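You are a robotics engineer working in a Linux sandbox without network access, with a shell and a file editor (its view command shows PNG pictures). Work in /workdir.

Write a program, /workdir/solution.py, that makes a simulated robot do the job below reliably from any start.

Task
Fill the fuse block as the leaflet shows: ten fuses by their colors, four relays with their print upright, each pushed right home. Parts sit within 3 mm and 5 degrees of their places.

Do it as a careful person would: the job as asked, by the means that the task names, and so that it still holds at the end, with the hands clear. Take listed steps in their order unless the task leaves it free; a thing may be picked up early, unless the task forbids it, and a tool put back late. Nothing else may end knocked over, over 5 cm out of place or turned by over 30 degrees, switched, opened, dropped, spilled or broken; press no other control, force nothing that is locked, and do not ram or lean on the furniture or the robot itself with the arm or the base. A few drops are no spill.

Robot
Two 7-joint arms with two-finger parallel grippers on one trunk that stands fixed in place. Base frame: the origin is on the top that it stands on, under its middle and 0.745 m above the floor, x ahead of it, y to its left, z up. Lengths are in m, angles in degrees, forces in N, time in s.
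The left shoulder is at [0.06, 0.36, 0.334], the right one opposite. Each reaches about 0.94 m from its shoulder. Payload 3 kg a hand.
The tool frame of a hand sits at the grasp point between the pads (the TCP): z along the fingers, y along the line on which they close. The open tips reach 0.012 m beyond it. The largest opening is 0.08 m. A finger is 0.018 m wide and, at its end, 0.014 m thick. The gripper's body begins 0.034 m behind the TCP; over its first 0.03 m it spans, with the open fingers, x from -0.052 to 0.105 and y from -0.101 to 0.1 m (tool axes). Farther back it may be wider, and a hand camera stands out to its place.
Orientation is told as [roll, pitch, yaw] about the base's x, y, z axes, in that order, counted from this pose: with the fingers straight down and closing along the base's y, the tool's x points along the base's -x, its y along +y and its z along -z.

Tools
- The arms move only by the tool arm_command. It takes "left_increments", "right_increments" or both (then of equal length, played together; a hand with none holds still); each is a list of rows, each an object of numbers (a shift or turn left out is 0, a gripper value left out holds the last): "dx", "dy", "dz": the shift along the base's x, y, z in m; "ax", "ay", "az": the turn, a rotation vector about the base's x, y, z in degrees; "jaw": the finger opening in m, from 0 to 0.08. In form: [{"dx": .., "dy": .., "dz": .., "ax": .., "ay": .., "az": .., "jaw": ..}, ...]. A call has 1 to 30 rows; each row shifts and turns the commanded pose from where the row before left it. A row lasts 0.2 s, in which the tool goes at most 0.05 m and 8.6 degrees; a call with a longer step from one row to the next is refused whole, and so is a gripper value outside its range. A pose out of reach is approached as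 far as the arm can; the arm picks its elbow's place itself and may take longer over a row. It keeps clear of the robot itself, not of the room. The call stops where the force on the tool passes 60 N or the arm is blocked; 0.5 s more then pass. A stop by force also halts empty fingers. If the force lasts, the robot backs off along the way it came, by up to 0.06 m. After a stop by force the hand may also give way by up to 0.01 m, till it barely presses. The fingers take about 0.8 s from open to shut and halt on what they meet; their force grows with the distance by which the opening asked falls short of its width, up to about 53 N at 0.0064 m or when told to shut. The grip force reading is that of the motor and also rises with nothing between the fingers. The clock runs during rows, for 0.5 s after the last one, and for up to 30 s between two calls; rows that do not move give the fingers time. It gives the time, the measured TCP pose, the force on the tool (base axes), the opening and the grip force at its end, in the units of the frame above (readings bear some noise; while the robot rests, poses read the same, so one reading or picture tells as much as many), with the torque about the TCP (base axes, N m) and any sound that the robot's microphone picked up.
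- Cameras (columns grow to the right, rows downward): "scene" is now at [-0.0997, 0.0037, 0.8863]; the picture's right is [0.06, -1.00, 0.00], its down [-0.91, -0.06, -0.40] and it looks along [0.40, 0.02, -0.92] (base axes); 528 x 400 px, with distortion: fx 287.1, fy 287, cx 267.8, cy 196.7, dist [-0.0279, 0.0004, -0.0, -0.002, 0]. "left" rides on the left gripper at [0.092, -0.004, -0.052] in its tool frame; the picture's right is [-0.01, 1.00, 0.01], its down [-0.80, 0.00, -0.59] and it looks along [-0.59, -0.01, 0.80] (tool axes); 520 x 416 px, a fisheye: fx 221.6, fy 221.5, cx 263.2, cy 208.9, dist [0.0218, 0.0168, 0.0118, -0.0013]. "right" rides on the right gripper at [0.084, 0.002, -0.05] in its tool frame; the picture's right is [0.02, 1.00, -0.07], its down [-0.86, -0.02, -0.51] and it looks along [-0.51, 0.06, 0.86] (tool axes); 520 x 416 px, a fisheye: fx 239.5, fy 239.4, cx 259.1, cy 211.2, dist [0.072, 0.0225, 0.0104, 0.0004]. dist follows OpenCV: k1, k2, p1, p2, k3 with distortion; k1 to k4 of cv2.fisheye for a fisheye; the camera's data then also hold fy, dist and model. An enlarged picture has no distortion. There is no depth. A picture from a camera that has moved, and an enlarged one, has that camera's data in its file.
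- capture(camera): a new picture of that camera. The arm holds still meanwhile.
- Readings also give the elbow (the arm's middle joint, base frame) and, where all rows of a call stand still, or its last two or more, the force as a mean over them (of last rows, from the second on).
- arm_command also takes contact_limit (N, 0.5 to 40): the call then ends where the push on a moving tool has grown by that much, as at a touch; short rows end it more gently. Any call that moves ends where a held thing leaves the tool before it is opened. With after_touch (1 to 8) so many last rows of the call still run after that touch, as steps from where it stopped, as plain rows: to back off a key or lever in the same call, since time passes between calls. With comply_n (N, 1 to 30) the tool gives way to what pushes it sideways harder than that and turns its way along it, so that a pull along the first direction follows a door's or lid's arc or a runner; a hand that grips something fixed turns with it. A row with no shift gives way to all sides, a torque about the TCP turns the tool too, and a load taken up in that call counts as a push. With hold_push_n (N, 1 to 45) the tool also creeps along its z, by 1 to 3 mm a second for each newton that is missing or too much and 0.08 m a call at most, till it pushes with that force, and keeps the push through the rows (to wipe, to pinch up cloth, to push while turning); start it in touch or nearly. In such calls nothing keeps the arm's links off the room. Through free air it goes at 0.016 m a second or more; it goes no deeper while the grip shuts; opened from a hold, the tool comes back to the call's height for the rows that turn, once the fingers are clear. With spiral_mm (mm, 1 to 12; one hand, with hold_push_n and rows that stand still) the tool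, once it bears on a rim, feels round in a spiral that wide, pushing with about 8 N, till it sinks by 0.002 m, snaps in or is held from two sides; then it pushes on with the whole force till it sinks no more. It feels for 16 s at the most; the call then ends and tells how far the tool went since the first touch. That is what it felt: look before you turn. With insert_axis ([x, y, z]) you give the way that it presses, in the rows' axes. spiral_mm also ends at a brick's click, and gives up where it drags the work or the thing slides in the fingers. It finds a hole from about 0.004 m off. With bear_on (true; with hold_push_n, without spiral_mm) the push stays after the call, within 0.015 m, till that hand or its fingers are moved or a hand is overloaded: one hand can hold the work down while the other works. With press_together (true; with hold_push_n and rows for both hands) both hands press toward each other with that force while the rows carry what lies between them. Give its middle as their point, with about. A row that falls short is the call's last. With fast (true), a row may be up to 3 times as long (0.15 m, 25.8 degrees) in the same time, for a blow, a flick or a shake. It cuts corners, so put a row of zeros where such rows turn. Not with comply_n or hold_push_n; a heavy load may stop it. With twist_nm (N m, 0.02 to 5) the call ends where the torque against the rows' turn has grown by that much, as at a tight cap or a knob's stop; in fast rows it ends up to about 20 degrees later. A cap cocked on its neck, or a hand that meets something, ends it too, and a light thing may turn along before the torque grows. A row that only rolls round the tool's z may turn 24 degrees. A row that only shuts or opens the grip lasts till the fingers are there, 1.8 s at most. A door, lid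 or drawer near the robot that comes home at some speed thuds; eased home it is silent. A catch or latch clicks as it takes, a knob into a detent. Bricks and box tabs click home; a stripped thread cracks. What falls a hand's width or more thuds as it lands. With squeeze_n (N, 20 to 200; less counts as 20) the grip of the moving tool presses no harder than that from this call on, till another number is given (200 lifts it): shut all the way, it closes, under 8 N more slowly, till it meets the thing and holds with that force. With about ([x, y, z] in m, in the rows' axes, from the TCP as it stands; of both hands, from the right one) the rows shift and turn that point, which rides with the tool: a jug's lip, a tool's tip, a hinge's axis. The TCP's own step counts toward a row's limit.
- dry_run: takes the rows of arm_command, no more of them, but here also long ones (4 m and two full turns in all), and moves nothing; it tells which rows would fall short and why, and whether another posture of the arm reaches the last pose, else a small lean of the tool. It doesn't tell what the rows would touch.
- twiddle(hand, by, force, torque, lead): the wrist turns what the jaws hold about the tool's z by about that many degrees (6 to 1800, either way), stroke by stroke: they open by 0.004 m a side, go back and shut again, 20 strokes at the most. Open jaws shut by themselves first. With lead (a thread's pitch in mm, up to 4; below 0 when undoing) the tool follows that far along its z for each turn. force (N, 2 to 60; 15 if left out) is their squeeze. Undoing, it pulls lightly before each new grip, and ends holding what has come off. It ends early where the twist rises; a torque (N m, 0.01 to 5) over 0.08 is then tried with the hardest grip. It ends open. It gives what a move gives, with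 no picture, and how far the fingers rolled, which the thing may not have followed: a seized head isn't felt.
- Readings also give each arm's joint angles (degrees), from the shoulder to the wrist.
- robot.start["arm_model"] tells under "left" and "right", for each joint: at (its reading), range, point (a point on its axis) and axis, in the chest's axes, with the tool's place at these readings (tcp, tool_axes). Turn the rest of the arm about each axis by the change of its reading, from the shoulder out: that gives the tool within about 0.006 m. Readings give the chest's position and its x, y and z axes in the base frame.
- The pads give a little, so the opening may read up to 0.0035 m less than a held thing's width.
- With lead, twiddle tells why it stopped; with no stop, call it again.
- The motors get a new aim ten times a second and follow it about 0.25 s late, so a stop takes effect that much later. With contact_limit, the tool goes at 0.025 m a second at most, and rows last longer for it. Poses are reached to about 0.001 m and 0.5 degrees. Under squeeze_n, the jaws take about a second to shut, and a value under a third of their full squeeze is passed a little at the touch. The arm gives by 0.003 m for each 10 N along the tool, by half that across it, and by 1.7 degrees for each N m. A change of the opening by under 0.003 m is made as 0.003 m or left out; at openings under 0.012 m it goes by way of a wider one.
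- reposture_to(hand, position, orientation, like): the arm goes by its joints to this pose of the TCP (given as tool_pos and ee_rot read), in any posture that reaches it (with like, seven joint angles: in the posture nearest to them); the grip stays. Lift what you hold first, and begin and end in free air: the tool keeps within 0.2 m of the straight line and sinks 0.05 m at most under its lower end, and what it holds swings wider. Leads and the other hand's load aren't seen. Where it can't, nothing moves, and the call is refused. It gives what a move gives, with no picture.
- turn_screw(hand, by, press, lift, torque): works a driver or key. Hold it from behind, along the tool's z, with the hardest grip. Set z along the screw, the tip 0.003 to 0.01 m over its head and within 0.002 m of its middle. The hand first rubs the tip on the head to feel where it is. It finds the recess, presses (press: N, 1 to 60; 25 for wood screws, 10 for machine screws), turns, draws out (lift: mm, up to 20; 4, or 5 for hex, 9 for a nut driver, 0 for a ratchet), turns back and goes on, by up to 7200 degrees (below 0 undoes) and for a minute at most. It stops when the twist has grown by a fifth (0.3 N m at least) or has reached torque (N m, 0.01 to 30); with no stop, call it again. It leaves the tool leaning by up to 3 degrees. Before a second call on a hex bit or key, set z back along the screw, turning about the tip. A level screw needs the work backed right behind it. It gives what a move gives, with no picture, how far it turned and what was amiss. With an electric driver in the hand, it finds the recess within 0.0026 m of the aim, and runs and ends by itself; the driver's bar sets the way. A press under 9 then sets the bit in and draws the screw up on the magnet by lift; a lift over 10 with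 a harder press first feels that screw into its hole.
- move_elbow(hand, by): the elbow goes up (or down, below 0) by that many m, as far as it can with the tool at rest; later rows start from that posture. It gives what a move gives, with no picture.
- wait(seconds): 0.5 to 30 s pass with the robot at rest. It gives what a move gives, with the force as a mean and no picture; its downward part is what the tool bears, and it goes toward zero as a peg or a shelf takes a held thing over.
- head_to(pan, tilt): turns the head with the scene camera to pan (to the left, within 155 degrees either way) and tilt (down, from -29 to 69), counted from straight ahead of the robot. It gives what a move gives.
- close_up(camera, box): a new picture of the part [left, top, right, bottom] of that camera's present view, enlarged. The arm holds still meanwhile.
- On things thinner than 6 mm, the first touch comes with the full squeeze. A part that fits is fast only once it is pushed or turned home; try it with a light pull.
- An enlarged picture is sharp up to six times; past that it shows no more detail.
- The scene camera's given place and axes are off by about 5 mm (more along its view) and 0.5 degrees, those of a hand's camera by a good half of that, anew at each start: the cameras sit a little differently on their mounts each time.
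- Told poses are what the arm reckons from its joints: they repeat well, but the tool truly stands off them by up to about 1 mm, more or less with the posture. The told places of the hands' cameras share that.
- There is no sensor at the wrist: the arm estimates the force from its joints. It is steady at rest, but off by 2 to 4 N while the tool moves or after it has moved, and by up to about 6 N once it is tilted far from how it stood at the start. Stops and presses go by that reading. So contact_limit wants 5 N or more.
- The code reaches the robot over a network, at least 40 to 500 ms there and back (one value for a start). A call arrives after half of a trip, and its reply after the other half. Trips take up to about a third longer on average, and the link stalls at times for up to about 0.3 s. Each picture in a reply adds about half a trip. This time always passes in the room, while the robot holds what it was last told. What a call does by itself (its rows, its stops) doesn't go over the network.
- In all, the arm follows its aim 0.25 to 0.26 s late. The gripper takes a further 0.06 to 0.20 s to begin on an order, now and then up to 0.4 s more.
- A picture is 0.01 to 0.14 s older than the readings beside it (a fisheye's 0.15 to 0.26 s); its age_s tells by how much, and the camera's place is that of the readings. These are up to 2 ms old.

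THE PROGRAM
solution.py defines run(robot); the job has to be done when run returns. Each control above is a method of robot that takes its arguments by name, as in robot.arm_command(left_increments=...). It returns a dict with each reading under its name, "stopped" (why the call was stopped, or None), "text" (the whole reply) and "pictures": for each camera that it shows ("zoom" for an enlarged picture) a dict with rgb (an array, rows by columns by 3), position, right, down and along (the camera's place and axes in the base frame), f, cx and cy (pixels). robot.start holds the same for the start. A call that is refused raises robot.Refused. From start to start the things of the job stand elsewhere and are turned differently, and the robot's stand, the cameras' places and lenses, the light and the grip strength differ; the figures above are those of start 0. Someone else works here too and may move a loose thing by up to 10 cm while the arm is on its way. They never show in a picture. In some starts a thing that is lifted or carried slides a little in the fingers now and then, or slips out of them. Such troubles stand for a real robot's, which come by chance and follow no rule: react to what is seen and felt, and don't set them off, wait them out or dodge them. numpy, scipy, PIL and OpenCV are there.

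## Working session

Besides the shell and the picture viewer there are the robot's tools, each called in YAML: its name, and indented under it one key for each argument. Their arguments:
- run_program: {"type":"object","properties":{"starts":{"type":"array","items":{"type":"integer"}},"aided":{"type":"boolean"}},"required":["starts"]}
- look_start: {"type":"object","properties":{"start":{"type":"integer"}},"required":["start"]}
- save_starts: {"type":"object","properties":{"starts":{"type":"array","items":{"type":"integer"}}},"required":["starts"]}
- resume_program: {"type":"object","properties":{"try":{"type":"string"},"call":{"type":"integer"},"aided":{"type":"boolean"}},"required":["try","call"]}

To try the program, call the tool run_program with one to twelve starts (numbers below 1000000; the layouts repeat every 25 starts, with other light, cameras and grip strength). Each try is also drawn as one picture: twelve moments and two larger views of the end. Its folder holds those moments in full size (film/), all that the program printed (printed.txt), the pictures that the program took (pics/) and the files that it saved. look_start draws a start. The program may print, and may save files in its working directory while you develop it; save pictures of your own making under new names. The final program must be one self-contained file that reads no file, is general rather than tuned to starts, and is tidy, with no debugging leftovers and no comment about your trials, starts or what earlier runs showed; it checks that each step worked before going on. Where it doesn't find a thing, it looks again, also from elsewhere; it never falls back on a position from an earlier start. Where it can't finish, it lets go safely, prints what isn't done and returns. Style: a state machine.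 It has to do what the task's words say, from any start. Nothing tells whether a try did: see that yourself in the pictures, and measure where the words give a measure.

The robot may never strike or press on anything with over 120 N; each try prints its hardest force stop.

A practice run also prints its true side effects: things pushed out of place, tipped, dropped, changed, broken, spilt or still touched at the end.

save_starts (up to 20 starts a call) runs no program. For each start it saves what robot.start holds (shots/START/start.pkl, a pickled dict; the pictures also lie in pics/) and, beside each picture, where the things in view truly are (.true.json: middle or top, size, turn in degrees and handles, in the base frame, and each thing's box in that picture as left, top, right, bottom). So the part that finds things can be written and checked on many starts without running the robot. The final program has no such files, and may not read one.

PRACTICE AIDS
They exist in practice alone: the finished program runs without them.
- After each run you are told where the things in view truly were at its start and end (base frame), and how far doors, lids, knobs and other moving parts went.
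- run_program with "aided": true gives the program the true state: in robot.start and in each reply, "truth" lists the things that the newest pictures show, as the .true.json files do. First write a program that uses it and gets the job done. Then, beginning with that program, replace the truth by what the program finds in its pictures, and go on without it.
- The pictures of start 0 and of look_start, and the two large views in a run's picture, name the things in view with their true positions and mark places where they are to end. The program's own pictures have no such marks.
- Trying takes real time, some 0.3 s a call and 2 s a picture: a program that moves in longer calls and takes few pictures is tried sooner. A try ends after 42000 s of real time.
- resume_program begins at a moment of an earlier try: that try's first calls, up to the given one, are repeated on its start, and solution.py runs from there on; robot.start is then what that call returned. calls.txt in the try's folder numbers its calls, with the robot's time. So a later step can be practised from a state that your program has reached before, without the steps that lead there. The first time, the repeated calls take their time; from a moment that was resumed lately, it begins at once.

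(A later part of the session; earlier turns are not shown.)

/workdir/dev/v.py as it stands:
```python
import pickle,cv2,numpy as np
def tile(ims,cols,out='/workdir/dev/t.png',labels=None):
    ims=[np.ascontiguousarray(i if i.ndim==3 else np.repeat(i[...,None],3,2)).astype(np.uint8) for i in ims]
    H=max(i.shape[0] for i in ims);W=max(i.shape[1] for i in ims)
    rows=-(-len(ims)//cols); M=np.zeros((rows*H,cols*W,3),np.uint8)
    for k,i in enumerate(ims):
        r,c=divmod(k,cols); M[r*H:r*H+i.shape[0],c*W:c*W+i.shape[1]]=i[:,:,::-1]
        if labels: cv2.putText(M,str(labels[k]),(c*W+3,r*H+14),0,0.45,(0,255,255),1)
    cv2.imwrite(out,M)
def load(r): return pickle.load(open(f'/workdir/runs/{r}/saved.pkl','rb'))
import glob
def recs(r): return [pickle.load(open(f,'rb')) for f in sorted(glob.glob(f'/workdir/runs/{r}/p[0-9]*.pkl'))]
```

```bash
cd /workdir/dev; cat src/j_job.py
```

```text
# ---------------------------------------------------------------- the job

class State(Enum):
    FIND_LEAFLETS = auto()
    FIND_BLOCK = auto()
    READ_LEAFLET = auto()
    SURVEY = auto()
    CHOOSE = auto()
    DRAG = auto()
    PICK = auto()
    LAY = auto()
    HAND_OVER = auto()
    INSERT = auto()
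    PRESS = auto()
    INSPECT = auto()
    RECOVER = auto()
    FINISH = auto()
    END = auto()


MOST_LOOKS, MOST_TRIES, MOST_PRESSES, MOST_TROUBLES, MOST_SECONDS = 4, 16, 3, 60, 9000


class Job:
    """The state machine. Each state is the method of that name, and returns the next state."""

    def __init__(self, robot):
        self.rig = Rig(robot)
        self.sheets = []
        self.scene = self.eyes = self.planner = None
        self.seat = self.aim_seat = self.part = self.plan = self.holder = self.grip = None
        self.looks = self.fumbles = self.troubles = 0

    def run(self):
        state = State.FIND_LEAFLETS
        while state is not State.END:
            log('==', state.name, self.seat or '')  # DEV
            try:
                state = getattr(self, state.name.lower())()
            except Trouble as trouble:
                print(f"{state.name}: {trouble}")
                log('TROUBLE', state.name, trouble)  # DEV
                state = self.after_trouble(state)
            if state in (State.SURVEY, State.CHOOSE) and self.rig.now["time_s"] > MOST_SECONDS:
                state = State.FINISH

    def after_trouble(self, state):
        self.troubles += 1
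        if state in (State.FIND_LEAFLETS, State.FIND_BLOCK, State.READ_LEAFLET):
            self.looks += 1
            return state if self.looks < 2 * MOST_LOOKS else State.FINISH
        return State.RECOVER if self.troubles < MOST_TROUBLES else State.FINISH

    def find_leaflets(self):
        """Look ahead from near the robot. The leaflets, and the wall behind them, bound the room to work in."""
        rig, pictures = self.rig, []
        for hand in HANDS:
            raised = rig.pose(hand).shifted(UP * (0.38 - rig.pose(hand).p[2]))
            rig.slide(hand, raised)
            rig.slide(hand, raised.shifted(EX * min(0, 0.44 - raised.p[0])))
        rig.obstacles, rig.floor = TRUNK + [wall(0.56), Box(Pose([0.85, 0, 0.14]), np.array([0.37, 1.5, 0.16]))], 0.2
        for hand in HANDS:
            rig.park(OTHER[hand])
            rig.travel(hand, Pose([0.4, SIDE[hand] * (0.2, 0.3, 0.12)[self.looks % 3], 0.42], hand_axes(0, -25)))
            pictures.append(rig.capture(hand))
        self.sheets = sorted(spot_sheets(pictures, -0.005), key=lambda sheet: sheet.pose.p[1])
        if len(self.sheets) < (2 if self.looks < 2 else 1):
            raise Trouble("the leaflets weren't found")
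        back = max(sheet.pose.p[0] for sheet in self.sheets) + 0.15
        rig.obstacles, rig.floor = TRUNK + [sheet.box for sheet in self.sheets] + [wall(back)], TRAVEL_HEIGHT
        self.looks = 0
        return State.FIND_BLOCK

    def find_block(self):
        """Find the block, and calibrate both cameras on its slots."""
        rig, sightings = self.rig, []
        places = [sheet.pose.p[1] + shift for sheet in self.sheets for shift in (-0.05, -0.2, 0.1)]
        eye = np.array([0.38, places[self.looks % len(places)], 0.45])
        rig.park("left")
        rig.view("right", eye, eye - UP, 0)
        block = spot_block(rig.capture("right"))
        picture = rig.zoom("right", block.at(BLOCK_MIDDLE * [1, 1, 0] + grid((-0.19, 0.19), (-0.13, 0.13), [0])))
        block, slots, _ = match_slots(picture, block, 0.07)
        if len(slots) < 10:
            raise Trouble("the block wasn't found")
        for hand in ("right", "left"):
            rig.park(OTHER[hand])
            centre, whites = block.at(SLOT_MIDDLES.mean(0)), []
            for azimuth, tilt, yaw, distance in ((90, 40, 0, 0.2), (-90, 40, 0, 0.2), (0, 0, 0, 0.42),
                                                 (180, 25, 90, 0.2), (180, 15, 160, 0.25)):
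                with suppress(NoWay):
                    rig.view(hand, orbit(centre, azimuth, tilt, distance), centre, -SIDE[hand] * yaw)
                    picture = rig.zoom(hand, block.at(SLOT_MIDDLES * 1.15))
                    _, slots, pixels = match_slots(picture, block)
                    if len(slots) >= 20:
                        sightings.append((picture, slots, pixels))
                        whites.append(white_of_print(picture, block))
            if len(whites) < 2:
                raise Trouble(f"the {hand} camera doesn't make out the block's slots")
            rig.mount[hand].white = np.mean(whites, 0)
            block, misfit = calibrate(sightings, block, list(rig.mount.values()))
            log('CAL', len(whites), block.pose.p.round(4), block.table, block.scale, misfit, [(m.error.p.round(4), rotvec(m.error.R).round(2)) for m in rig.mount.values()])  # DEV
            if misfit > MM:
                raise Trouble("the views of the block don't agree")
        self.scene = Scene(block, self.sheets)
        self.eyes, self.planner, self.looks = Eyes(rig, self.scene), Planner(rig, self.scene), 0
        return State.READ_LEAFLET

    def read_leaflet(self):
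        rig = self.rig
        sheets = sorted(self.sheets, key=lambda sheet: abs(sheet.pose.p[1] - self.scene.block.pose.p[1]))
        sheet = sheets[self.looks // 3 % len(sheets)]
        hand = "right" if sheet.pose.p[1] < 0 else "left"
        eye = sheet.part(0, 0, 1, 1).mean(0) + 0.36 * unit(sheet.pose.R @ [(0, 0.3, -0.3)[self.looks % 3], 0, 1] + 0.3 * UP)
        rig.park(OTHER[hand])
        rig.view(hand, eye, sheet.part(0, 0, 1, 0.4).mean(0), heading(sheet.pose.R[:, 0]) + 90)
        seats = read_plan(rig.zoom(hand, sheet.part(*PLAN_PANEL)), sheet)
        self.scene.seats, self.looks = read_steps(rig.zoom(hand, sheet.part(0, 0, 1.05, 1)), sheet, seats), 0
        log('SEATS', [(str(s)[:8], s.step) for s in self.scene.seats])  # DEV
        return State.SURVEY

    def survey(self):
        self.eyes.survey(self.looks)
        self.looks += 1
        if not self.scene.complete(surely=True) and self.looks < MOST_LOOKS:
            return State.SURVEY
        self.looks = 0
        return State.CHOOSE

    def choose(self):
        """Take the next seat in the leaflet's order and plan for its part. Parts that the block would shut in are moved first."""
        scene, matches = self.scene, self.scene.matches()
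        seats = [seat for seat in scene.seats if seat in matches and seat.tries < MOST_TRIES]
        if not seats:
            return State.INSPECT
        later = [] if any(seat.filled for seat in scene.seats) else seats[1:]
        early = next((seat for seat in later if seat.tries < 5 and self.planner.cramped(matches[seat])), None)
        self.seat = early or seats[0]
        self.seat.tries += 1
        self.part, self.plan = self.planner.fetch(matches[self.seat], None if early else self.seat)
        log('PLAN', self.seat, 'early' * bool(early), self.plan.job, self.plan.hand, '%.1f' % self.plan.cost, self.part.pose.p.round(3), np.round(self.plan.shift, 3))  # DEV
        if not self.plan:
            self.seat.tries += 4
            scene.parts.remove(self.part)
            raise Trouble(f"there is no way to get the part for {self.seat}")
        return State.PICK if self.plan.grip else State.DRAG

    def go_above(self, plan):
        self.planner.failed.append(plan)
        self.rig.park(OTHER[plan.hand])
        self.rig.travel(plan.hand, entry(plan.hand, plan.tool), plan.posture)
        self.rig.move(plan.hand, above(plan.tool), jaw=None if self.holder else plan.opening)

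    def go_to_part(self):
        """Go above the chosen part and check that it is still there. Returns the plan's tool pose, corrected."""
        planned = self.part.pose
        self.go_above(self.plan)
        if not self.eyes.confirm(self.plan.hand, self.part):
            self.scene.parts.remove(self.part)
            self.scene.misses.append(planned.p)
            raise Trouble(f"the {self.part.shape.name} isn't where it was seen")
        return self.part.pose @ planned.inverse() @ self.plan.tool

    def lower(self, hand, tool, careful=0.045):
        """Go straight down, the last part by feel. Returns how far short of the pose the hand stopped."""
        rig = self.rig
        if rig.pose(hand).p[2] > tool.p[2] + careful:
            rig.move(hand, tool.shifted(careful * UP), 0.02)
        if not rig.slide(hand, tool, 4 * MM, contact_limit=9) and not rig.now["stopped"]:
            raise NoWay(f"the {hand} hand can't get down there")
        return rig.pose(hand).p[2] - tool.p[2]

    def rise(self, hand):
        """Go up to travelling height, as far as the arm allows."""
        pose = self.rig.aim[hand]
        for target, step in ((above(pose), 0.015), (entry(hand, pose), 0.03)):
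            if self.rig.aim[hand].gap(target)[0] > MM:
                with suppress(NoWay):
                    self.rig.move(hand, target, step)

    def holds(self, hand, grip):
        return abs(self.rig.opening(hand) + MM - grip_width(self.part.shape, grip)) < 3.5 * MM

    def look_again(self, hand, pose):
        """Take the hand away, and see how the part lies that should be at pose now."""
        self.rise(hand)
        part = self.eyes.study(self.part.shape, pose)
        self.scene.add(part)
        return State.CHOOSE if part and self.scene.sure(part) and self.scene.complete() else State.SURVEY

    def drag(self):
        """Draw a part along the table, out of a tight place."""
        rig, plan, hand = self.rig, self.plan, self.plan.hand
        tool, reach = self.go_to_part(), (0 if plan.job == "pinch" else 6 * MM)
        short = self.lower(hand, tool.shifted(-reach * UP))
        self.scene.parts.remove(self.part)
        if abs(short - reach) > 4 * MM:
            return self.look_again(hand, self.part.pose)
        if plan.job == "pinch":
            rig.jaw(hand, 0)
            rig.slide(hand, rig.aim[hand].shifted(plan.shift + 2 * MM * UP), 4 * MM, contact_limit=15)
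            rig.jaw(hand, plan.opening)
        else:
            rig.slide(hand, rig.aim[hand].shifted(plan.shift), 3 * MM, hold_push_n=8, insert_axis=[0, 0, -1])
        return self.look_again(hand, plan.goal)

    def pick(self):
        rig, hand, grip = self.rig, self.plan.hand, self.plan.grip
        short = self.lower(hand, self.go_to_part())
        self.aim_seat = self.scene.seat_for(self.part)
        self.scene.parts.remove(self.part)
        if short < 2 * MM:
            rig.jaw(hand, 0)
        if not self.holds(hand, grip):
            rig.jaw(hand, self.plan.opening)
            self.scene.misses.append(self.part.pose.p)
            return self.look_again(hand, self.part.pose)
        self.holder, self.grip, self.fumbles = hand, grip, 0
        self.rise(hand)
        self.look_at_grip()
        return self.onward()

    def onward(self):
        use = grip_use(self.part.shape, self.grip) if self.plan.job == "fit" else "move"
        return {"insert": State.INSERT, "give": State.HAND_OVER, "move": State.LAY}[use]

    def look_at_grip(self, hands=None):
        """See how the part sits in the fingers, and which way up its print is."""
        part, tool = self.part, self.rig.pose(self.holder)
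        if not self.holds(self.holder, self.grip):
            raise Trouble(f"the {part.shape.name} has left the fingers")
        middle = (tool @ self.grip.inverse()).backed(5 * MM).p
        pictures = [self.eyes.close_up(hand, middle, 0.045) for hand in hands or [self.holder]]
        self.grip = self.eyes.grip_seen(self.holder, part.shape, self.grip, pictures)
        if part.shape.name == "relay" and (upright := upright_print(pictures, part.shape, tool @ self.grip.inverse())):
            self.grip, part.print_read = upright.inverse() @ tool, True

    def lay(self):
        hand = self.holder
        plan = self.planner.laying(hand, self.grip, self.part, self.aim_seat)
        if not plan:
            raise Trouble(f"there is no place to lay the {self.part.shape.name}")
        self.go_above(plan)
        if self.lower(hand, plan.tool, 0.035) > 7 * MM:
            raise Trouble("something lies where the part was to go")
        self.rig.jaw(hand, plan.opening)
        self.holder = None
        self.planner.failed.pop()
        if self.aim_seat:
            self.aim_seat.layings += 1
        return self.look_again(hand, plan.goal)

    def hand_over(self):
        """The other hand takes the part by its top."""
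        rig, shape, giver, taker = self.rig, self.part.shape, self.holder, OTHER[self.holder]
        giving, taking = self.planner.meeting(giver, shape, self.grip)
        log('MEET %.1f %.1f' % (giving.cost, taking.cost), taking.tool.p)  # DEV
        rig.travel(giver, giving.tool, giving.posture)
        rig.travel(taker, taking.tool.backed(0.09), taking.posture)
        rig.move(taker, taking.tool.backed(0.035), jaw=0.045)
        self.look_at_grip(HANDS)
        if grip_use(shape, self.grip) != "give":
            raise Trouble(f"the {shape.name} has slid in the fingers")
        grip = taking_grip(shape, self.grip)
        tool = rig.pose(giver) @ self.grip.inverse() @ grip
        rig.move(taker, tool.backed(0.02), 0.01)
        rig.slide(taker, tool, 4 * MM, contact_limit=10)
        if rig.pose(taker).gap(tool)[0] > 3 * MM:
            raise Trouble("the hands met too soon")
        rig.jaw(taker, 0)
        if not self.holds(taker, grip):
            raise Trouble(f"the {taker} hand missed the {shape.name}")
        self.holder, self.grip = taker, grip
        rig.jaw(giver, 0.045)
        rig.move(giver, rig.aim[giver].backed(0.09))
        return State.INSERT

    def insert(self):
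        rig, hand, part = self.rig, self.holder, self.part
        plan = self.planner.insertion(hand, self.grip, self.seat, part)
        if not plan or (part.shape.name == "relay" and not part.print_read):
            return State.LAY
        self.go_above(plan)
        pins = part.shape.pin_length
        for spiral in (4, 3, 6):
            rig.move(hand, (plan.goal @ self.grip).shifted((pins + 0.03) * UP), 0.015)
            self.look_at_grip()
            if grip_use(part.shape, self.grip) != "insert":
                raise Trouble(f"the {part.shape.name} has slid in the fingers")
            tool = plan.goal @ self.grip
            if self.lower(hand, tool.shifted((pins + 2 * MM) * UP)) > 2 * MM:
                raise Trouble(f"something is in the way over {self.seat}")
            rig.slide(hand, rig.aim[hand], hold_push_n=45, spiral_mm=spiral, insert_axis=[0, 0, -1])
            entered = rig.pose(hand).p[2] - tool.p[2] < pins - 4 * MM
            self.seat.snapped = rig.snapped() or (entered and rig.push(hand))
            log('INSERTED', self.seat.snapped, ((rig.pose(hand).p - tool.p) @ tool.R / MM).round(1))  # DEV
            if self.seat.snapped or rig.pose(hand).p[2] - tool.p[2] < pins / 2:
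                break
        else:
            raise Trouble(f"the {part.shape.name} won't go into its seat")
        rig.jaw(hand, plan.opening)
        self.holder, self.seat.filled = None, True
        self.planner.forget()
        self.rise(hand)
        # A relay can snap in a little askew; a press on its top sets it flat.
        return State.CHOOSE if self.seat.snapped and self.seat.kind == "fuse" else State.PRESS

    def press(self):
        """Press a part right home with the shut fingertips."""
        self.seat.presses += 1
        plan = self.planner.pressing(self.seat)
        if not plan:
            raise Trouble(f"{self.seat} can't be reached")
        self.go_above(plan)
        self.lower(plan.hand, plan.tool)
        self.seat.snapped |= self.rig.push(plan.hand)
        self.rise(plan.hand)
        self.planner.forget()
        return State.CHOOSE if self.seat.snapped else State.INSPECT

    def inspect(self):
        """Look whether each part that was put in is there and right home."""
        scene, proud = self.scene, []
        for side in (-1, 1):
            seats = [seat for seat in scene.seats if seat.filled and SEATS[seat.kind][seat.number][0] * side > 0]
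            pictures = self.eyes.views_of(scene.block.at([0.056 * side, 0.028, 0.03]), reach=0.09) if seats else []
            for seat in seats:
                height = self.eyes.standing_out(seat, pictures)
                seat.filled = seat.snapped or height is not None
                seat.home = seat.snapped if height is None else height < 2.5 * MM
                if not seat.filled:
                    raise Trouble(f"{seat} isn't in its seat")
                if not seat.home and seat.presses < MOST_PRESSES:
                    proud.append(seat)
        if proud:
            self.seat = proud[0]
            return State.PRESS
        return State.CHOOSE if any(seat.tries < MOST_TRIES for seat in scene.matches()) else State.FINISH

    def recover(self):
        """Get both hands up and apart. With a part in hand try once more, then lay it down; look for a part that is lost."""
        rig = self.rig
        if self.holder and not self.holds(self.holder, self.grip):
            self.holder = None
        for hand in sorted(HANDS, key=lambda hand: hand == self.holder):
            rig.aim[hand] = rig.pose(hand)
            if hand != self.holder and rig.now[hand + "_finger_force"] > 10:
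                rig.jaw(hand, min(rig.opening(hand) + 8 * MM, 0.08))
            if hand != self.holder and rig.pose(hand).gap(rig.pose(OTHER[hand]))[0] < 0.1:
                rig.move(hand, rig.aim[hand].backed(0.07))
            self.rise(hand)
        if self.holder:
            self.fumbles += 1
            return self.onward() if self.fumbles < 2 else State.LAY
        return State.CHOOSE if self.scene.complete(surely=True) else State.SURVEY

    def finish(self):
        """Let go, clear the hands and tell what isn't done."""
        rig = self.rig
        with suppress(Trouble):
            if self.holder:
                self.lower(self.holder, Pose([*rig.pose(self.holder).p[:2], 0], rig.pose(self.holder).R), 0.12)
                rig.jaw(self.holder, 0.05)
        for hand in HANDS:
            with suppress(Trouble):
                self.rise(hand)
                rig.park(hand)
        if not self.scene or not self.scene.seats:
            print("Not done: nothing was put in, as the block or its leaflet wasn't made out.")
        elif missing := [str(seat) for seat in self.scene.seats if not seat.home]:
            print("Not done:", "; ".join(missing))
        else:
            print("Done: all fuses and relays are right home.")
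        return State.END


def run(robot):
    Job(robot).run()
```

```bash
cd /workdir/dev; cat src/i_eyes.py; cat devlog.py
```

```text
# ---------------------------------------------------------------- looking at the table

def wall(x):
    return Box(Pose([x + 0.5, 0, 0.5]), np.array([0.5, 2, 1]))


def orbit(centre, azimuth, tilt, distance):
    return centre + turn(UP, azimuth) @ turn(EY, tilt) @ UP * distance


class Eyes:
    """Takes the hand cameras round the table and keeps the scene up to date."""

    def __init__(self, rig, scene):
        self.rig, self.scene = rig, scene

    def close_up(self, hand, centre, reach):
        across = (self.rig.pose(hand) @ self.rig.mount[hand].told).R.T[:2]
        return self.rig.zoom(hand, centre + reach * np.vstack([across, -across]))

    def views_of(self, centre, azimuths=(), reach=0.075, distance=0.22):
        """Close pictures from above and from two sides; the azimuths given are tried first."""
        hand = "right" if centre[1] < 0 else "left"
        self.rig.park(OTHER[hand])
        yaw = heading(centre - self.rig.chain[hand].point[0])
        screens, pictures = self.scene.screens(centre), []
        sides = [*azimuths, *(yaw + np.array([100, -140, -60, 40, 160]))]
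        for azimuth, tilt in [(0, 0)] + [(azimuth, tilt) for tilt in (33, 18) for azimuth in sides]:
            eye = orbit(centre, azimuth, tilt, distance)
            known = any(np.linalg.norm(eye - picture.pose.p) < 0.5 * distance * tilt / 33 for picture in pictures)
            if len(pictures) < 3 and not known and not any(box.hides(centre, eye) for box in screens):
                with suppress(NoWay):
                    self.rig.view(hand, eye, centre, yaw)
                    pictures.append(self.close_up(hand, centre, reach))
        return pictures

    def study(self, shape, pose):
        """Look closely at what may be a part. Returns the part, or None."""
        pictures = self.views_of(pose.p, [heading(pose.R[:, 2])] if shape.name == "relay" else [])
        fitter = Fitter(pictures, pose.p, screens=self.scene.screens(pose.p))
        if not fitter.views:
            return None
        pose = fitter.settle(shape, pose, self.scene.block.table)
        upright = shape.name == "relay" and upright_print(pictures, shape, pose)
        part = Part(shape, upright or pose, fitter.score(shape, pose), fitter.colour(shape, pose), bool(upright))
        log('STUDY', shape.name, pose.p.round(4), pose.R[:, 2].round(2), 'score %.2f hue %.0f sat %.2f' % (part.score, heading(part.colour), np.linalg.norm(part.colour)), bool(upright), len(pictures))  # DEV
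        return part if part.score > 0.36 else None

    def sweep(self, shift):
        """Overlapping pictures of the table round the block; shift varies the places from which they are taken."""
        middle, pictures = self.scene.block.pose.p[1], []
        for index, y in enumerate(middle + np.arange(-0.39, 0.66, 0.13) + 0.04 * ((shift + 1) % 3 - 1)):
            hand, x = "right" if y < -0.05 else "left", (0.42, 0.27)[(index + shift) % 2]
            with suppress(NoWay):
                self.rig.park(OTHER[hand])
                self.rig.view(hand, np.array([x, np.clip(y, middle - 0.3, 0.5), 0.45]), np.array([max(x, 0.36), y, 0]), 0)
                for ahead in (0.17, 0.43):
                    pictures.append(self.rig.zoom(hand, np.array([ahead, y, 0]) + 0.2 * np.array([EX, -EX, EY, -EY])))
        if len(pictures) < 6:
            raise Trouble("the table can't be seen")
        return pictures

    def candidates(self, pictures, low, high, rests):
        """Likely loose parts as (shape, pose), for rests given as (kind, axes, height of the top in mm)."""
        scene, found = self.scene, []
        for kind, axes, top in rests:
            shape = scene.shapes[kind]
            half, height = abs(axes) @ shape.half, scene.block.table + top * MM * scene.block.scale
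            for score, x, y, yaw in find_tops(pictures, low, high, height, half[:2] - 0.2 * MM):
                found.append((score, shape, Pose([x, y, height - half[2]], turn(UP, yaw) @ axes)))
        fits, solids = [], scene.solids()
        for _, shape, pose in sorted(found, key=lambda item: -item[0]):
            if len(fits) < 70 and min(box.distance(pose.p) for box in solids) > 0 and not any(
                    score > 0.5 and np.linalg.norm(pose.p - other.p) < 0.01 for score, _, other in fits):
                fitter = Fitter(pictures, pose.p, screens=scene.screens(pose.p))
                if fitter.views:
                    pose = fitter.settle(shape, pose, scene.block.table)
                    fits.append((fitter.score(shape, pose), shape, pose))
        kept = []
        for score, shape, pose in sorted(fits, key=lambda fit: -precedence(*fit[:2])):
            clear = min(box.distance(pose.p) for box in solids) > 2 * MM
            if score > 0.33 and clear and all(np.linalg.norm(pose.p - other.p) > 0.014 for _, _, other in kept):
                kept.append((score, shape, pose))
                log('CAND', shape.name, pose.p.round(3), '%.2f' % score)  # DEV
        return kept

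    def still_there(self, part, pictures):
        fitter = Fitter(pictures, part.pose.p, screens=self.scene.screens(part.pose.p))
        if not fitter.views:
            return False
        fit = fitter.fit(part.shape, part.pose, (1, 1, 0, 0, 0, 2), count=64)
        return fitter.score(part.shape, fit) > 0.36 and np.hypot(*np.divide(fit.gap(part.pose), (1.5 * MM, 5))) < 1

    def survey(self, attempt):
        """Find the racks, the loose parts and all else on the table. Later attempts also look for parts in odd places."""
        scene, pictures = self.scene, self.sweep(attempt)
        low, high = np.array([[-0.04, -0.5], [0.64, 0.78]]) + [0, scene.block.pose.p[1]]
        scene.racks = find_racks(pictures, low, high - [0, 0.25], scene.block) or scene.racks
        table = TableMap(pictures, low, high, scene.block.table, scene.solids())
        bulky = table.bulky(scene.solids())
        scene.bulky += bulky
        self.rig.obstacles += bulky
        lying, standing, on_end = turn(EY, 90), np.eye(3), turn(EX, 90)
        rests = [("fuse", lying, 8.9), ("fuse", standing, 39.6), ("relay", lying, 28), ("relay", standing, 45),
                 ("relay", standing, 37)]
        if attempt:
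            rests += [("fuse", lying, top) for top in range(15, 76, 6)] + [("relay", lying, top) for top in range(51, 88, 6)]
            rests += [("fuse", axes, top) for axes in (standing, on_end) for top in (22, 29, 47, 62, 70)]
        doubtful = [part for part in scene.parts if not self.still_there(part, pictures)]
        scene.parts = [part for part in scene.parts if part not in doubtful]
        leads = [(part.score, part.shape, part.pose) for part in doubtful]
        leads += self.candidates(pictures, low, high - [0, 0.1 if attempt else 0.25], rests)
        for score, shape, pose in sorted(leads, key=lambda lead: (lead[0] < 0.44, -lead[2].p[1])):
            known = any(part.pose.gap(pose)[0] < 0.014 and scene.sure(part) for part in scene.matches().values())
            if not known and (score >= 0.44 or not scene.complete(surely=True)):
                scene.add(self.study(shape, pose))
        scene.clutter = table.clutter(scene.solids() + scene.loose())
        spots = table.spots() if scene.spots is None else scene.spots
        scene.spots = spots[np.min([box.distance(spots) for box in scene.clutter + TRUNK], 0) > 0.035]

    def confirm(self, hand, part):
        """From above a part: check that it still lies there, and set its place as this hand sees it."""
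        shape, pose = part.shape, part.pose
        fitter = Fitter([self.close_up(hand, pose.p, 0.07)], pose.p, screens=self.scene.screens(pose.p))
        if not fitter.views or fitter.weights(shape, pose).sum() < 15:
            return True
        fit = fitter.fit(shape, pose, (0.8, 0.8, 0, 0, 0, 1), levels=(0, 1, 1, 2, 2))
        log('CONFIRM %.2f %.2f' % (fitter.score(shape, fit), fitter.score(shape, pose)), ((fit.p - pose.p) / MM).round(1))  # DEV
        if fit.gap(pose)[0] < 2 * MM:
            part.pose = fit
        return fitter.score(shape, part.pose) > 0.25

    def grip_seen(self, hand, shape, grip, pictures):
        """The grip as pictures of the held part show it."""
        tool = self.rig.pose(hand)
        guess = tool @ grip.inverse()
        fingers = [Box(tool @ box.pose, box.half) for box in hand_boxes(grip_width(shape, grip) - 2 * MM)[:6]]
        fitter = Fitter(pictures, guess.p, 0.05, fingers)
        fits = [fitter.fit(shape, guess, (shift, 0.5, shift, 0.4, tilt, 0.4), tool.R, levels, 200)
                for shift, tilt, levels in ((0.7, 1.5, (1, 1, 2, 2, 2)), (2, 6, (0, 0, 1, 1, 2, 2, 2)),
                                            (5, 15, (0, 0, 0, 0, 1, 1, 1, 2, 2, 2)))]
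        best = max(fits, key=lambda fit: fitter.score(shape, fit) - 0.01 * np.hypot(*np.divide(fit.gap(guess), (MM, 3))))
        for fit in fits: log('  GRIP %.2f' % fitter.score(shape, fit), ((fit.p - guess.p) @ tool.R / MM).round(1), (rotvec(fit.R @ guess.R.T) @ tool.R).round(1), '*' * (fit is best))  # DEV
        if fitter.score(shape, best) < 0.25:
            raise Trouble(f"the {shape.name} doesn't show between the fingers")
        return best.inverse() @ tool

    def standing_out(self, seat, pictures):
        """How far the part in a seat stands above its home, or None if none shows there."""
        shape, home = self.scene.shapes[seat.kind], self.scene.home(seat)
        fitter = Fitter(pictures, home.p, screens=self.scene.screens(home.p))
        if not fitter.views:
            raise Trouble(f"{seat} can't be seen")
        fits = [fitter.fit(shape, home.shifted(rise * MM * UP), (0.5, 0.5, 1.5, 0, 0, 0.5), which=shape.on_body) for rise in (0, 4, 9)]
        best = max(fits, key=lambda fit: fitter.score(shape, fit, which=shape.on_body))
        log('SEAT', seat, '%.2f' % fitter.score(shape, best, which=shape.on_body), ((best.p - home.p) / MM).round(1))  # DEV
        return best.p[2] - home.p[2] if fitter.score(shape, best, which=shape.on_body) > 0.25 else None


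# ---- DEV ONLY
import pickle, time
def log(*a):
    with open('log.txt', 'a') as f: _print(*a, file=f)
def _extra(o): return ' | '.join(l.replace('; the commanded pose is now the measured one','').replace('the force on the tool changed by as much as was asked','TOUCH').replace('(the readings are from after the stop)','').replace('tool went since the first touch','went') for l in o['text'].split('\n') if not l.startswith(('left_','right_','left joints','right joints','chest','head','time','stops so far')))
_call = Rig.call
_n = [0]; _t0 = time.time()
def _logged(self, name, **k):
    t0 = time.time()
    try: o = _call(self, name, **k)
    except Trouble as e:
        log('   REFUSED', name, e, {a: np.round(b, 3).tolist() for a, b in k.items() if a in ('position', 'orientation', 'like', 'box')}); raise
    _n[0] += 1
    h = k.get('hand') or k.get('camera') or ('left' if 'left_increments' in k else 'right')
    if name in ('capture', 'close_up'):
        pic = list(o['pictures'].values())[0]
        pickle.dump(dict(pic=pic, hand=h, now={a: b for a, b in self.now.items() if a not in ('pictures', 'truth', 'arm_model')}, truth=o.get('truth'),
                         err={a: (m.error.p, m.error.R) for a, m in self.mount.items()}), open('p%04d.pkl' % _n[0], 'wb'))
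        log('   #%d' % _n[0], name, h, k.get('box', ''), 'wall %d cpu %d' % (time.time() - _t0, time.process_time()))
    elif name == 'dry_run': log('   #%d dry' % _n[0], o['text'])
    else:
        log('   #%d %.1f' % (_n[0], o['time_s']), name[:5], h[0], o[h+'_tool_pos'], o[h+'_ee_rot'], o[h+'_opening'], o[h+'_ft_force'], [int(x) for x in o[h+'_joint angles']],
            'dq %.0f' % abs(np.array(k['like'])-o[h+'_joint angles']).max() if 'like' in k else '', _extra(o))
    return o
Rig.call = _logged
_print = print
def print(*a):
    log('PRINT', *a)
    if str(a[0]).startswith(('Done', 'Not done')): _print(*a)
MOST_SECONDS = 3300
def _plain(o):
    if isinstance(o, (list, tuple)): return [_plain(x) for x in o]
    if isinstance(o, Shape): return ('Shape', o.name)
    if isinstance(o, (Pose, Box, Block, Sheet, Seat, Part, Scene)): return (type(o).__name__, {k: _plain(v) for k, v in vars(o).items() if k != 'shapes'})
    return o
_choose = Job.choose
def _saving(self):
    pickle.dump(dict(scene=_plain(self.scene), now={a: b for a, b in self.rig.now.items() if a not in ('pictures', 'truth')}, white={h: m.white for h, m in self.rig.mount.items()},
                     obstacles=_plain(self.rig.obstacles)), open('s%04d.pkl' % _n[0], 'wb'))
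    if not getattr(self, '_saved', 0):
        self._saved = 1; pickle.dump(dict(self.rig.robot.start), open('start.pkl', 'wb'))
    return _choose(self)
Job.choose = _saving
```

```bash
cd /workdir/dev; cat sim.py; cat t35.py; cat ed.py
```

```text
"""Offline kinematic run of the whole Job with ideal perception. usage: sim.py <0|1|runs..> [-s seed] [-v]"""
from fake import *
import lib
V='-v' in sys.argv
def log(*a):
    if V: print(*a,flush=True)
lib.log=log; lib.print=lambda *a: None
class Refused(Exception): pass
class Kin:
    Refused=Refused
    def __init__(s,rig): s.rig=rig; s.q={h:rig.parked[h].copy() for h in HANDS}; s.P={h:PARKED[h] for h in HANDS}; s.o={h:0.08 for h in HANDS}; s.t=0; s.carry=[]; s.job=None
    def reply(s,text=''):
        o=dict(stopped=None,text=text,time_s=s.t)
        for h in HANDS:
            o[h+'_tool_pos']=s.P[h].p; o[h+'_ee_rot']=Rotation.from_matrix(s.P[h].R@FINGERS_DOWN).as_euler('xyz',degrees=True); o[h+'_joint angles']=s.q[h]
            o[h+'_opening']=s.o[h]; o[h+'_finger_force']=0; o[h+'_ft_force']=[0,0,0]
        return o
    def reposture_to(s,hand,position,orientation,like):
        if s.job.holder==hand: s.carry.append(s.rig.chain[hand].tools(np.linspace(s.q[hand],like,8))[0])
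        s.q[hand]=np.array(like); s.P[hand]=Pose(position,hand_axes(*orientation[::-1])); s.t+=2.6; return s.reply()
    def arm_command(s,**k):
        h='left' if 'left_increments' in k else 'right'; c=s.rig.chain[h]; s.t+=0.9
        for r in k[h+'_increments']:
            g=lambda *n:np.array([r.get(x,0) for x in n]); P=Pose(s.P[h].p+g('dx','dy','dz'),turn(g('ax','ay','az'),1)@s.P[h].R); s.t+=0.2
            m=lib.JOINT_MARGIN; lib.JOINT_MARGIN=m*0.3; q,ok=c.solve(P.p[None],P.R[None],s.q[h][None],8); lib.JOINT_MARGIN=m
            if not ok[0]: break
            s.q[h]=q[0]; s.P[h]=P; s.o[h]=r.get('jaw',s.o[h])
        return s.reply('heard: snap' if 'spiral_mm' in k else '')
class SimEyes(Eyes):
    def close_up(s,hand,centre,reach):
        class P: pose=s.rig.pose(hand)@s.rig.mount[hand].told
        return P
    def confirm(s,hand,part): return True
    def study(s,shape,pose):
        n=len(s.views_of(pose.p)); p=s.job.part; new=Part(shape,pose,0.7,p.colour,True)
        if n<3: s.job.ev.append('v%d'%n)
        s.job.world[s.job.world.index(p)]=new; return new
    def survey(s,attempt): s.scene.parts=[p for p in s.job.world]; s.job.ev.append('S')
class SimJob(Job):
    def holds(s,hand,grip): return s.rig.opening(hand)==0
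    def look_at_grip(s,hands=None): s.part.print_read=True
    def lower(s,hand,tool,careful=0.045):
        return super().lower(hand,tool,careful)+(6*MM if s.plan.job=='wipe' else 0)
    def inspect(s):
        for t in s.scene.seats: t.home=t.filled
        return State.FINISH
    def after_trouble(s,state):
        s.ev.append('T(%s:%s)'%(state.name,sys.exc_info()[1])); return super().after_trouble(state) if s.troubles<6 else State.END
for nm,tg in dict(lay='L',drag='D',hand_over='h',insert='').items():
    def mk(nm,tg):
        def f(s):
            r=getattr(Job,nm)(s)
            if nm=='insert':
                if s.seat.filled: s.world.remove(s.part); s.ev.append('. ')
            else: s.ev.append(tg if nm!='drag' else 'P' if s.plan.job=='pinch' else 'W')
            return r
        return f
    setattr(SimJob,nm,mk(nm,tg))
def make(r,seed):
    _,rig,sc,pl=setup(r); rnd=np.random.default_rng(seed); sc.spots=sc.spots[np.min([box.distance(sc.spots) for box in sc.clutter + TRUNK], 0) > 0.035]
    b=Box(Pose([0.31,sc.block.pose.p[1]+0.62,0]),np.array([0.14,0.09,0.15])); sc.bulky=[b]; rig.obstacles.append(b)
    if seed:
        for kind in ('fuse','relay'):
            ps=[p for p in sc.parts if p.shape.name==kind]; cols=[p.colour for p in ps]
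            for p,i in zip(ps,rnd.permutation(len(ps))):
                p.colour=cols[i]
                if kind=='relay': p.pose=p.pose@Pose(R=turn(UP,90*rnd.integers(4)))
    for p in sc.parts: p.score=0.7
    k=Kin(rig); start=rig.robot; job=SimJob(start); rig.robot=k; rig.now=k.reply(); rig.aim=dict(k.P); k.job=job
    job.rig,job.scene,job.planner,job.eyes=rig,sc,pl,SimEyes(rig,sc); job.eyes.job=job; job.world=list(sc.parts); job.ev=[]
    job.find_leaflets=lambda:State.CHOOSE
    return job,k
if __name__=='__main__':
    seed=int(sys.argv[sys.argv.index('-s')+1]) if '-s' in sys.argv else 0
    for r in (RUNS[int(sys.argv[1])::2] if len(sys.argv[1])==1 else [a for a in sys.argv[1:] if 'start' in a]):
        t=time.time(); job,k=make(r,seed); n=len(job.world); job.run(); C=np.vstack(k.carry); y=job.scene.block.pose.p[1]
        print(r[9:],'%d/%d'%(sum(s.filled for s in job.scene.seats),n),'cpu%d sim%d'%(time.time()-t,k.t),'carry %.0fm x%.2f..%.2f y%.2f..%.2f z%.2f'%(sum(np.linalg.norm(np.diff(c,axis=0),axis=1).sum() for c in k.carry),C[:,0].min(),C[:,0].max(),C[:,1].min()-y,C[:,1].max()-y,C[:,2].max()),''.join(job.ev),flush=True)
from fake import *
import re
rig=Rig(FakeRobot('025_start101'))
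pat=re.compile(r'#(\d+) [\d.]+ (\w+) ([lr]) (\[.*?\]) (\[.*?\]) \S+ (\[.*?\]) (\[.*?\])(.*)')
D=[]
for r in ['025_start101','025_start122','023_start102','025_start103']:
    last={}
    for l in open(f'/workdir/runs/{r}/log.txt'):
        m=pat.search(l)
        if not m: continue
        h={'l':'left','r':'right'}[m[3]]; e=eval(m[5]); cur=(Pose(eval(m[4]),hand_axes(e[2],e[1],e[0])),np.array(eval(m[7]),float)); cur[1][:]+=0.5*np.sign(cur[1])
        if m[2]=='arm_c' and h in last and last[h][0].gap(cur[0])[0]>0.025 and 'reach' not in m[8]: D.append((r,int(m[1]),h,last[h],cur))
        last[h]=cur
print(len(D)); pickle.dump(D,open('moves.pkl','wb'))
def jac(c,q):
    turns,shifts=c._links(q); tip=turns[:,7]@c.tool.p+shifts[:,7]
    axis=np.einsum("njab,jb->nja",turns[:,:7],c.axis); point=np.einsum("njab,jb->nja",turns[:,:7],c.point)+shifts[:,:7]
    return tip,turns[:,7]@c.tool.R,np.concatenate([np.cross(axis,tip[:,None]-point),axis],-1)
def follow(h,items,W,pull=0,home=None,n=25):
    c=rig.chain[h]; q=np.array([d[3][1] for d in items]); p0,R0,_=jac(c,q); p1,R1,_=jac(c,np.array([d[4][1] for d in items]))
    L=np.linalg.norm(p1-p0,axis=1)
    for k in range(n+3):
        p,R,J=jac(c,q); s=1/max(n-k,1)
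        miss=s*np.hstack([p1-p,Rotation.from_matrix(R1@R.transpose(0,2,1)).as_rotvec()])
        ease=np.radians(home-q)*pull/n if pull else 0*q
        F=J*W[:,None]; dq=(F@np.linalg.solve(J.transpose(0,2,1)@F+1e-5*np.eye(6),(miss-np.einsum('nja,nj->na',J,ease))[...,None]))[...,0]+ease
        q=q+np.degrees(dq)
    return q
if __name__=='__main__':
  for h in HANDS:
    it=[d for d in D if d[2]==h]; T=np.array([d[4][1] for d in it]); c=rig.chain[h]
    q=follow(h,it,np.ones(7)); e=abs(q-T).max(1); print(h,len(it),'plain',np.percentile(e,[50,75,90,97,100]).round(1))
    p,R=c.tools(T); q2,_=c.solve(p,R,np.array([d[3][1] for d in it]),20); print('  mine',np.percentile(abs(q2-T).max(1),[50,75,90,97,100]).round(1))
    for i in np.argsort(-e)[:10]: print(it[i][:2],it[i][3][1].astype(int),T[i].astype(int),q[i].astype(int))
def sub(f, a, b, n=1):
    p='/workdir/dev/src/'+f+'.py'; s=open(p).read()
    assert s.count(a)==n, (f, a[:60], s.count(a))
    open(p,'w').write(s.replace(a,b))
def block(f, a, b, new):
    p='/workdir/dev/src/'+f+'.py'; s=open(p).read()
    assert s.count(a)==1, (f,a,s.count(a))
    i=s.index(a); j=s.index(b,i+len(a)) if b else len(s)
    open(p,'w').write(s[:i]+new+s[j:])
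```

```bash
cd /workdir/dev; cat fake.py | head -80; cat x_depth.py; ls ../runs | tail -30
```

```text
from lib import *
class FakeRobot:
    def __init__(s,r): s.start=pickle.load(open(f'/workdir/runs/{r}/start.pkl','rb'))
res=pickle.load(open('res0.pkl','rb'))+pickle.load(open('res1.pkl','rb'))
import os
def setup(r):
    rig=Rig(FakeRobot(r)); c=f'/workdir/dev/cache_{r}.pkl'
    if not os.path.exists(c):
        w=data(r); b=w['blk']; sc=Scene(b,w['shs']); ps=[w['P'][n] for n in w['marks']['survey'] if w['P'][n].k is None]
        low=[0.03,b.pose.p[1]-0.45]; high=[0.6,b.pose.p[1]+0.65]
        s=min(w['shs'],key=lambda s:s.pose.p[1]); a,c2=[w['P'][n] for n in w['marks']['leaf']]; sc.seats=read_steps(a,s,read_plan(c2,s))
        sc.racks=find_racks(ps,low,high,b)
        for x in res:
            if x['r']==r:
                sh=sc.shapes[x['t']['name'].split()[-1]]; q=Pose(*x['q']); L=[w['P'][n] for n in w['marks']['look'][x['i']]]
                if sh.name=='relay': q=upright_print(L,sh,q) or q
                sc.parts.append(Part(sh,q,x['s2'],Fitter(L,q.p).colour(sh,q))); sc.parts[-1].name=x['t']['colour']
        sc.clutter,sc.spots=map_table(ps,low,high,b.table,sc.obstacles())
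        pickle.dump(sc,open(c,'wb'))
    old=pickle.load(open(c,'rb')); sc=Scene(old.block,old.sheets)
    for k in ('seats','parts','racks','clutter','spots'): setattr(sc,k,getattr(old,k))
    for p in sc.parts: p.shape=sc.shapes[p.shape.name]
    rig.obstacles=TRUNK+[s.box for s in sc.sheets]+[wall(max(s.pose.p[0] for s in sc.sheets)+0.15)]
    return None,rig,sc,Planner(rig,sc)
if __name__=='__main__':
  for r in (RUNS[int(sys.argv[1])::2] if len(sys.argv[1])==1 else sys.argv[1:]):
    w,rig,sc,pl=setup(r); o=[]; t=time.time()
    def tag(p,q,a):
        t={'fit':'.','move':'M','pinch':'P','wipe':'W1' if a.opening else 'W2'}[a.job] if a else 'X'
        if a.cost>7 or q is not p or t[0] in 'PW': t+=':%s%.0f%s(%.2f,%.2f)'%('n'*(q is not p),a.cost,p.shape.name[0],*p.pose.p[:2])
        return t
    for p in list(sc.parts):
        if pl.cramped(p): o.append('!'+tag(p,*pl.fetch(p,None))); sc.parts.remove(p)
    for seat in sc.seats:
        p=sc.matches().get(seat)
        if p: o.append(tag(p,*pl.fetch(p,seat))); sc.parts.remove(p)
        seat.filled=True; pl.forget()
    print(r[9:],'%ds'%(time.time()-t),*o,flush=True)

class R2(Rig):
    def __init__(s, robot):
        s.robot = robot; s.mount = {}; s.now = robot.start; s.aim = {h: s.pose(h) for h in HANDS}
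def run(robot):
    rig = R2(robot); h = min(HANDS, key=lambda h: rig.pose(h).p[2]); top = rig.pose(h)
    def st(tag): _print(tag, ((rig.pose(h).p - top.p) / MM).round(1), rig.now[h + '_ft_force'], '%.0f' % rig.now['time_s'], _extra(rig.now).replace('stopped in row', '').replace('hand', '')[-62:])
    for off in (2.0, -2.0, 0):
        rig.slide(h, top.shifted(0.01 * UP), 0.005); a = top.shifted([off * MM, off * MM / 2, 0]); rig.slide(h, a, 0.004)
        rig.slide(h, a.shifted(-0.014 * UP), 0.002, contact_limit=6); st('touch')
        rig.slide(h, rig.aim[h], hold_push_n=14, spiral_mm=4, insert_axis=[0, 0, -1]); st('spiral')
    for _ in range(12):
        rig.slide(h, rig.aim[h], 0.002) if 0 else None
    rig.push(h); st('push')
013_start18
013_start19
013_start20
013_start21
013_start22
013_start29
014_start0
014_start7
016_start0
017_start0
018_start11
018_start2
019_start11
019_start2
019_start6
020_start11
021_start11
022_start2
023_start102
023_start109
024_start109
025_start101
025_start103
025_start112
025_start122
026_start103
027_start103
028_start101
029_start109
030_start109
```

```bash
cd /workdir; cat runs/028_start101/printed.txt | cut -c1-420 | head -40; ls dev/x_*; grep -h "blocked" runs/02*/log.txt | cut -c1-260 | awk '!s[$3 $4 $5]++' | head -12
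```

```text
DRY every row is in reach
112 [0.2181, -0.2358, 0.0737] [ -90  -11  113  164 -135  -14   75] stopped in row 4 (): the arm was blocked (arm near the robot's body)
DRY right hand would fall short: row 4 (row 4: the arm would meet the robot's body; short by 0.009 m and 0.0 degrees; another posture of the arm reaches the last pose)
down [0.343, -0.3933, 0.0688] [-102    4   86  173  -27    7  -86] t of reach, approached as far as the arm can: row 1 (row 1: the arm would meet the robot's body; short by 0.003 m and 0.0 degrees)
up [0.3451, -0.3934, 0.1237] [-140   27  117  172  -51   31  -69] 
elbow [0.345, -0.3935, 0.1237] [-144   24  123  173  -46   28  -72]  : row 1
end [0.3951, -0.392, 0.1244] [-128   18  112  165  -39   26  -75] 
DRY right hand would fall short: row 4 (row 4: the arm would meet the robot's body; short by 0.009 m and 0.0 degrees; another posture of the arm reaches the last pose)
down [0.3434, -0.3931, 0.0685] [-101    4   85  173  -27    7  -86] t of reach, approached as far as the arm can: row 1 (row 1: the arm would meet the robot's body; short by 0.003 m and 0.0 degrees)
up [0.3449, -0.3928, 0.1238] [-140   27  117  172  -51   31  -69] 
out [0.3646, -0.3922, 0.1546] [-139   33  120  169  -47   40  -70] 
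end [0.3956, -0.394, 0.1239] [-125   19  109  165  -41   28  -73] 
DRY right hand would fall short: row 4 (row 4: the arm would meet the robot's body; short by 0.009 m and 0.0 degrees; another posture of the arm reaches the last pose)
down [0.3433, -0.3936, 0.0689] [-102    4   85  173  -28    7  -86] t of reach, approached as far as the arm can: row 1 (row 1: the arm would meet the robot's body; short by 0.003 m and 0.0 degrees)
up [0.3449, -0.3928, 0.1235] [-140   27  117  172  -51   31  -69] 
repos [0.3949, -0.3929, 0.1245] [-123   21  106  164  -45   29  -71] 
end [0.3947, -0.3929, 0.1245] [-123   21  106  164  -45   29  -71] 
dev/x_depth.py
dev/x_probe.py
dev/x_roll.py
dev/x_stick.py
dev/x_stuck.py
dev/x_survey.py
dev/x_tilt.py
   #1157 1801.3 arm_c r [0.3428, -0.394, 0.0621] [0.6, -1.5, 97.9] 0.0266 [0.5, 0.3, 0.6] [-73, 3, 58, 173, -21, 5, -91]  right hand out of reach, approached as far as the arm can: row 1 (row 1: the arm would meet the robot's body; short by 0.0 m and 0.0 degre
   #1160 1803.5 arm_c r [0.3429, -0.3939, 0.0621] [0.6, -1.5, 97.9] 0.0266 [0.5, 0.5, 0.6] [-73, 3, 58, 173, -21, 5, -91]  stopped in row 1 (right hand): the arm was blocked (arm near the robot's body)
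PRINT RECOVER: stopped in row 1 (right hand): the arm was blocked (arm near the robot's body); the commanded pose is now the measured one
   #299 569.1 arm_c r [0.2179, -0.2365, 0.0831] [-0.1, 0.0, 85.6] 0.0391 [-3.7, -1.3, -2.8] [-80, -10, 104, 164, -140, -16, 80]  stopped in row 4 (right hand): the arm was blocked (arm near the robot's body)
   #487 998.2 arm_c r [0.3413, -0.427, 0.0624] [0.1, -3.0, 178.4] 0.0253 [-1.3, 0.1, 3.5] [-80, 4, 58, 171, -28, 10, -171]  the right went: [0.0001, 0.0, -0.0001] | stopped in row 1 (right hand): the arm was blocked (arm near the robot's body)
   #15 26.1 arm_c r [0.2181, -0.2358, 0.0737] [0.0, 0.4, 85.6] 0.0801 [2.5, 0.9, -0.1] [-90, -11, 113, 164, -135, -14, 75]  stopped in row 4 (right hand): the arm was blocked (arm near the robot's body)
```

```bash
cd /workdir/dev; cat lib.py; cat src/g_scene.py | head -60
```

```text
from v import *
import time,sys
for _f in sorted(glob.glob('/workdir/dev/src/*.py')): exec(compile(open(_f).read(),_f,'exec'))
np.set_printoptions(precision=4,suppress=True,linewidth=200)
class M0:
    def __init__(s): s.error=Pose()
def pics(run):
    R=recs(run); ms={h:M0() for h in HANDS}
    for h in HANDS: ms[h].error=Pose(*R[-1]['err'][h])
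    out=[]
    for r,f in zip(R,sorted(glob.glob(f'/workdir/runs/{run}/p[0-9]*.pkl'))):
        p=Picture(r['pic'],ms[r['hand']]); p.rec=r; p.n=int(f[-8:-4]); out.append(p)
        h=r['hand']; ro,pi,ya=r['now'][h+'_ee_rot']; p.tool=Pose(r['now'][h+'_tool_pos'],hand_axes(ya,pi,ro)); p.opening=r['now'][h+'_opening']
    return out,ms
def data(r):
    P,ms=pics(r); w=pickle.load(open(f'/workdir/runs/{r}/world.pkl','rb'))
    c=w.get('recal')
    if c:
        for h in HANDS: ms[h].error=Pose(*c[3][h])
    else: c=w['block']
    w['blk']=Block(Pose(c[0],c[1]),c[2]); w['P']={p.n:p for p in P}
    w['shs']=[Sheet(Pose(p,R),size,sc) for p,R,size,sc in w['sheets']]
    for h in HANDS:
        o=[]
        for n,sl,px in w.get('seen',[]):
            p=w['P'][n]
            if p.rec['hand']==h: c=p.sample(w['blk'].at(plane(Pose(),span(0.108,0.0005),span(0.008,0.0005)-0.025))).reshape(-1,3); c=c[c.max(1)<245].mean(0); o.append(c/c.mean())
        ms[h].white=np.mean(o,0) if o else np.ones(3)
    return w
RUNS=['012_start%d'%s for s in (0,1,2,3,5,6,7,8,9,10,11)]+['013_start%d'%s for s in (29,12,13,14,15,16,17,18,19,20,21,22)]
COL=['yellow']*3+['green']*2+['orange']*2+['red']+['blue']*2+['brown','white','white','blue']
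def draw(p,shape,pose,size=200,reach=0.033,screens=()):
    uv=p.pixels(pose.p); r=np.linalg.norm(p.pixels(pose.p+reach*p.pose.R[:,0])-uv); k=size/(2*r)
    im=cv2.warpAffine(p.rgb,np.array([[k,0,size/2-k*uv[0]],[0,k,size/2-k*uv[1]]]),(size,size))
    for u,wt in zip(p.pixels(pose(shape.points)),shape.weights(pose,p.pose.p,screens)):
        if wt>0: cv2.circle(im,tuple(int(round(v)) for v in (u-uv)*k+size/2),1,(0,255,255),-1)
    return im
def text(im,s,y=12):
    im=np.ascontiguousarray(im); cv2.putText(im,s,(2,y),0,0.4,(0,0,0),3); cv2.putText(im,s,(2,y),0,0.4,(255,255,255),1); return im


# ---------------------------------------------------------------- colours, and what the leaflet says

@dataclass(eq=False)
class Seat:
    kind: str
    number: int
    colour: np.ndarray
    step: int = 0
    filled: bool = False
    snapped: bool = False
    home: bool = False
    tries: int = 0
    layings: int = 0
    presses: int = 0

    def __str__(self):
        return f"{self.kind} {self.number + 1} from the left"


def chroma(rgb):
    """Colours as points in a plane: grey at the origin, the hue as the direction."""
    r, g, b = np.moveaxis(np.asarray(rgb, float), -1, 0)
    return np.stack([r - (g + b) / 2, 0.866 * (g - b)], -1) / (np.max(rgb, -1, keepdims=True) + 15)


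def colour_gap(a, b):
    a, b = (v / max(np.linalg.norm(v), 0.25) for v in (a, b))
    return float(((a - b) ** 2).sum())


def on_white(image):
    """A picture of paper, scaled so that the paper is white."""
    return image * 240 / np.percentile(image.reshape(-1, 3), 80, axis=0)


def blobs(mask, least):
    """The pixels (row, column) of each patch of a mask, largest patch first."""
    labels, _ = ndimage.label(mask)
    patches = [np.argwhere(labels[part] == index + 1) + [part[0].start, part[1].start]
               for index, part in enumerate(ndimage.find_objects(labels))]
    return sorted((patch for patch in patches if len(patch) >= least), key=len, reverse=True)


def read_plan(picture, sheet):
    """The seats with their colours, from the leaflet's view from above."""
    image = blur(on_white(picture.sample(sheet.part(*PLAN_PANEL, step=0.3 * MM))), 1)
    dark = image.max(-1) < np.percentile(image.max(-1), 12) + 38
    shapes = blobs(ndimage.binary_fill_holes(dark) & ~dark, 120)[:14]
    shapes = [s for row in (shapes[:4], shapes[4:]) for s in sorted(row, key=lambda s: s[:, 1].mean())]
    places = np.vstack(list(SEATS.values()))
    if len(shapes) == len(places):
        model, middles = places + UP, np.array([s.mean(0) for s in shapes])
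        if abs(model @ np.linalg.lstsq(model, middles, rcond=None)[0] - middles).max() < 6:
            names = [(kind, number) for kind in SEATS for number in range(len(SEATS[kind]))]
            return [Seat(*name, np.median(chroma(image[tuple(shape.T)]), 0)) for name, shape in zip(names, shapes)]
    raise Trouble("the leaflet's plan can't be read")
```

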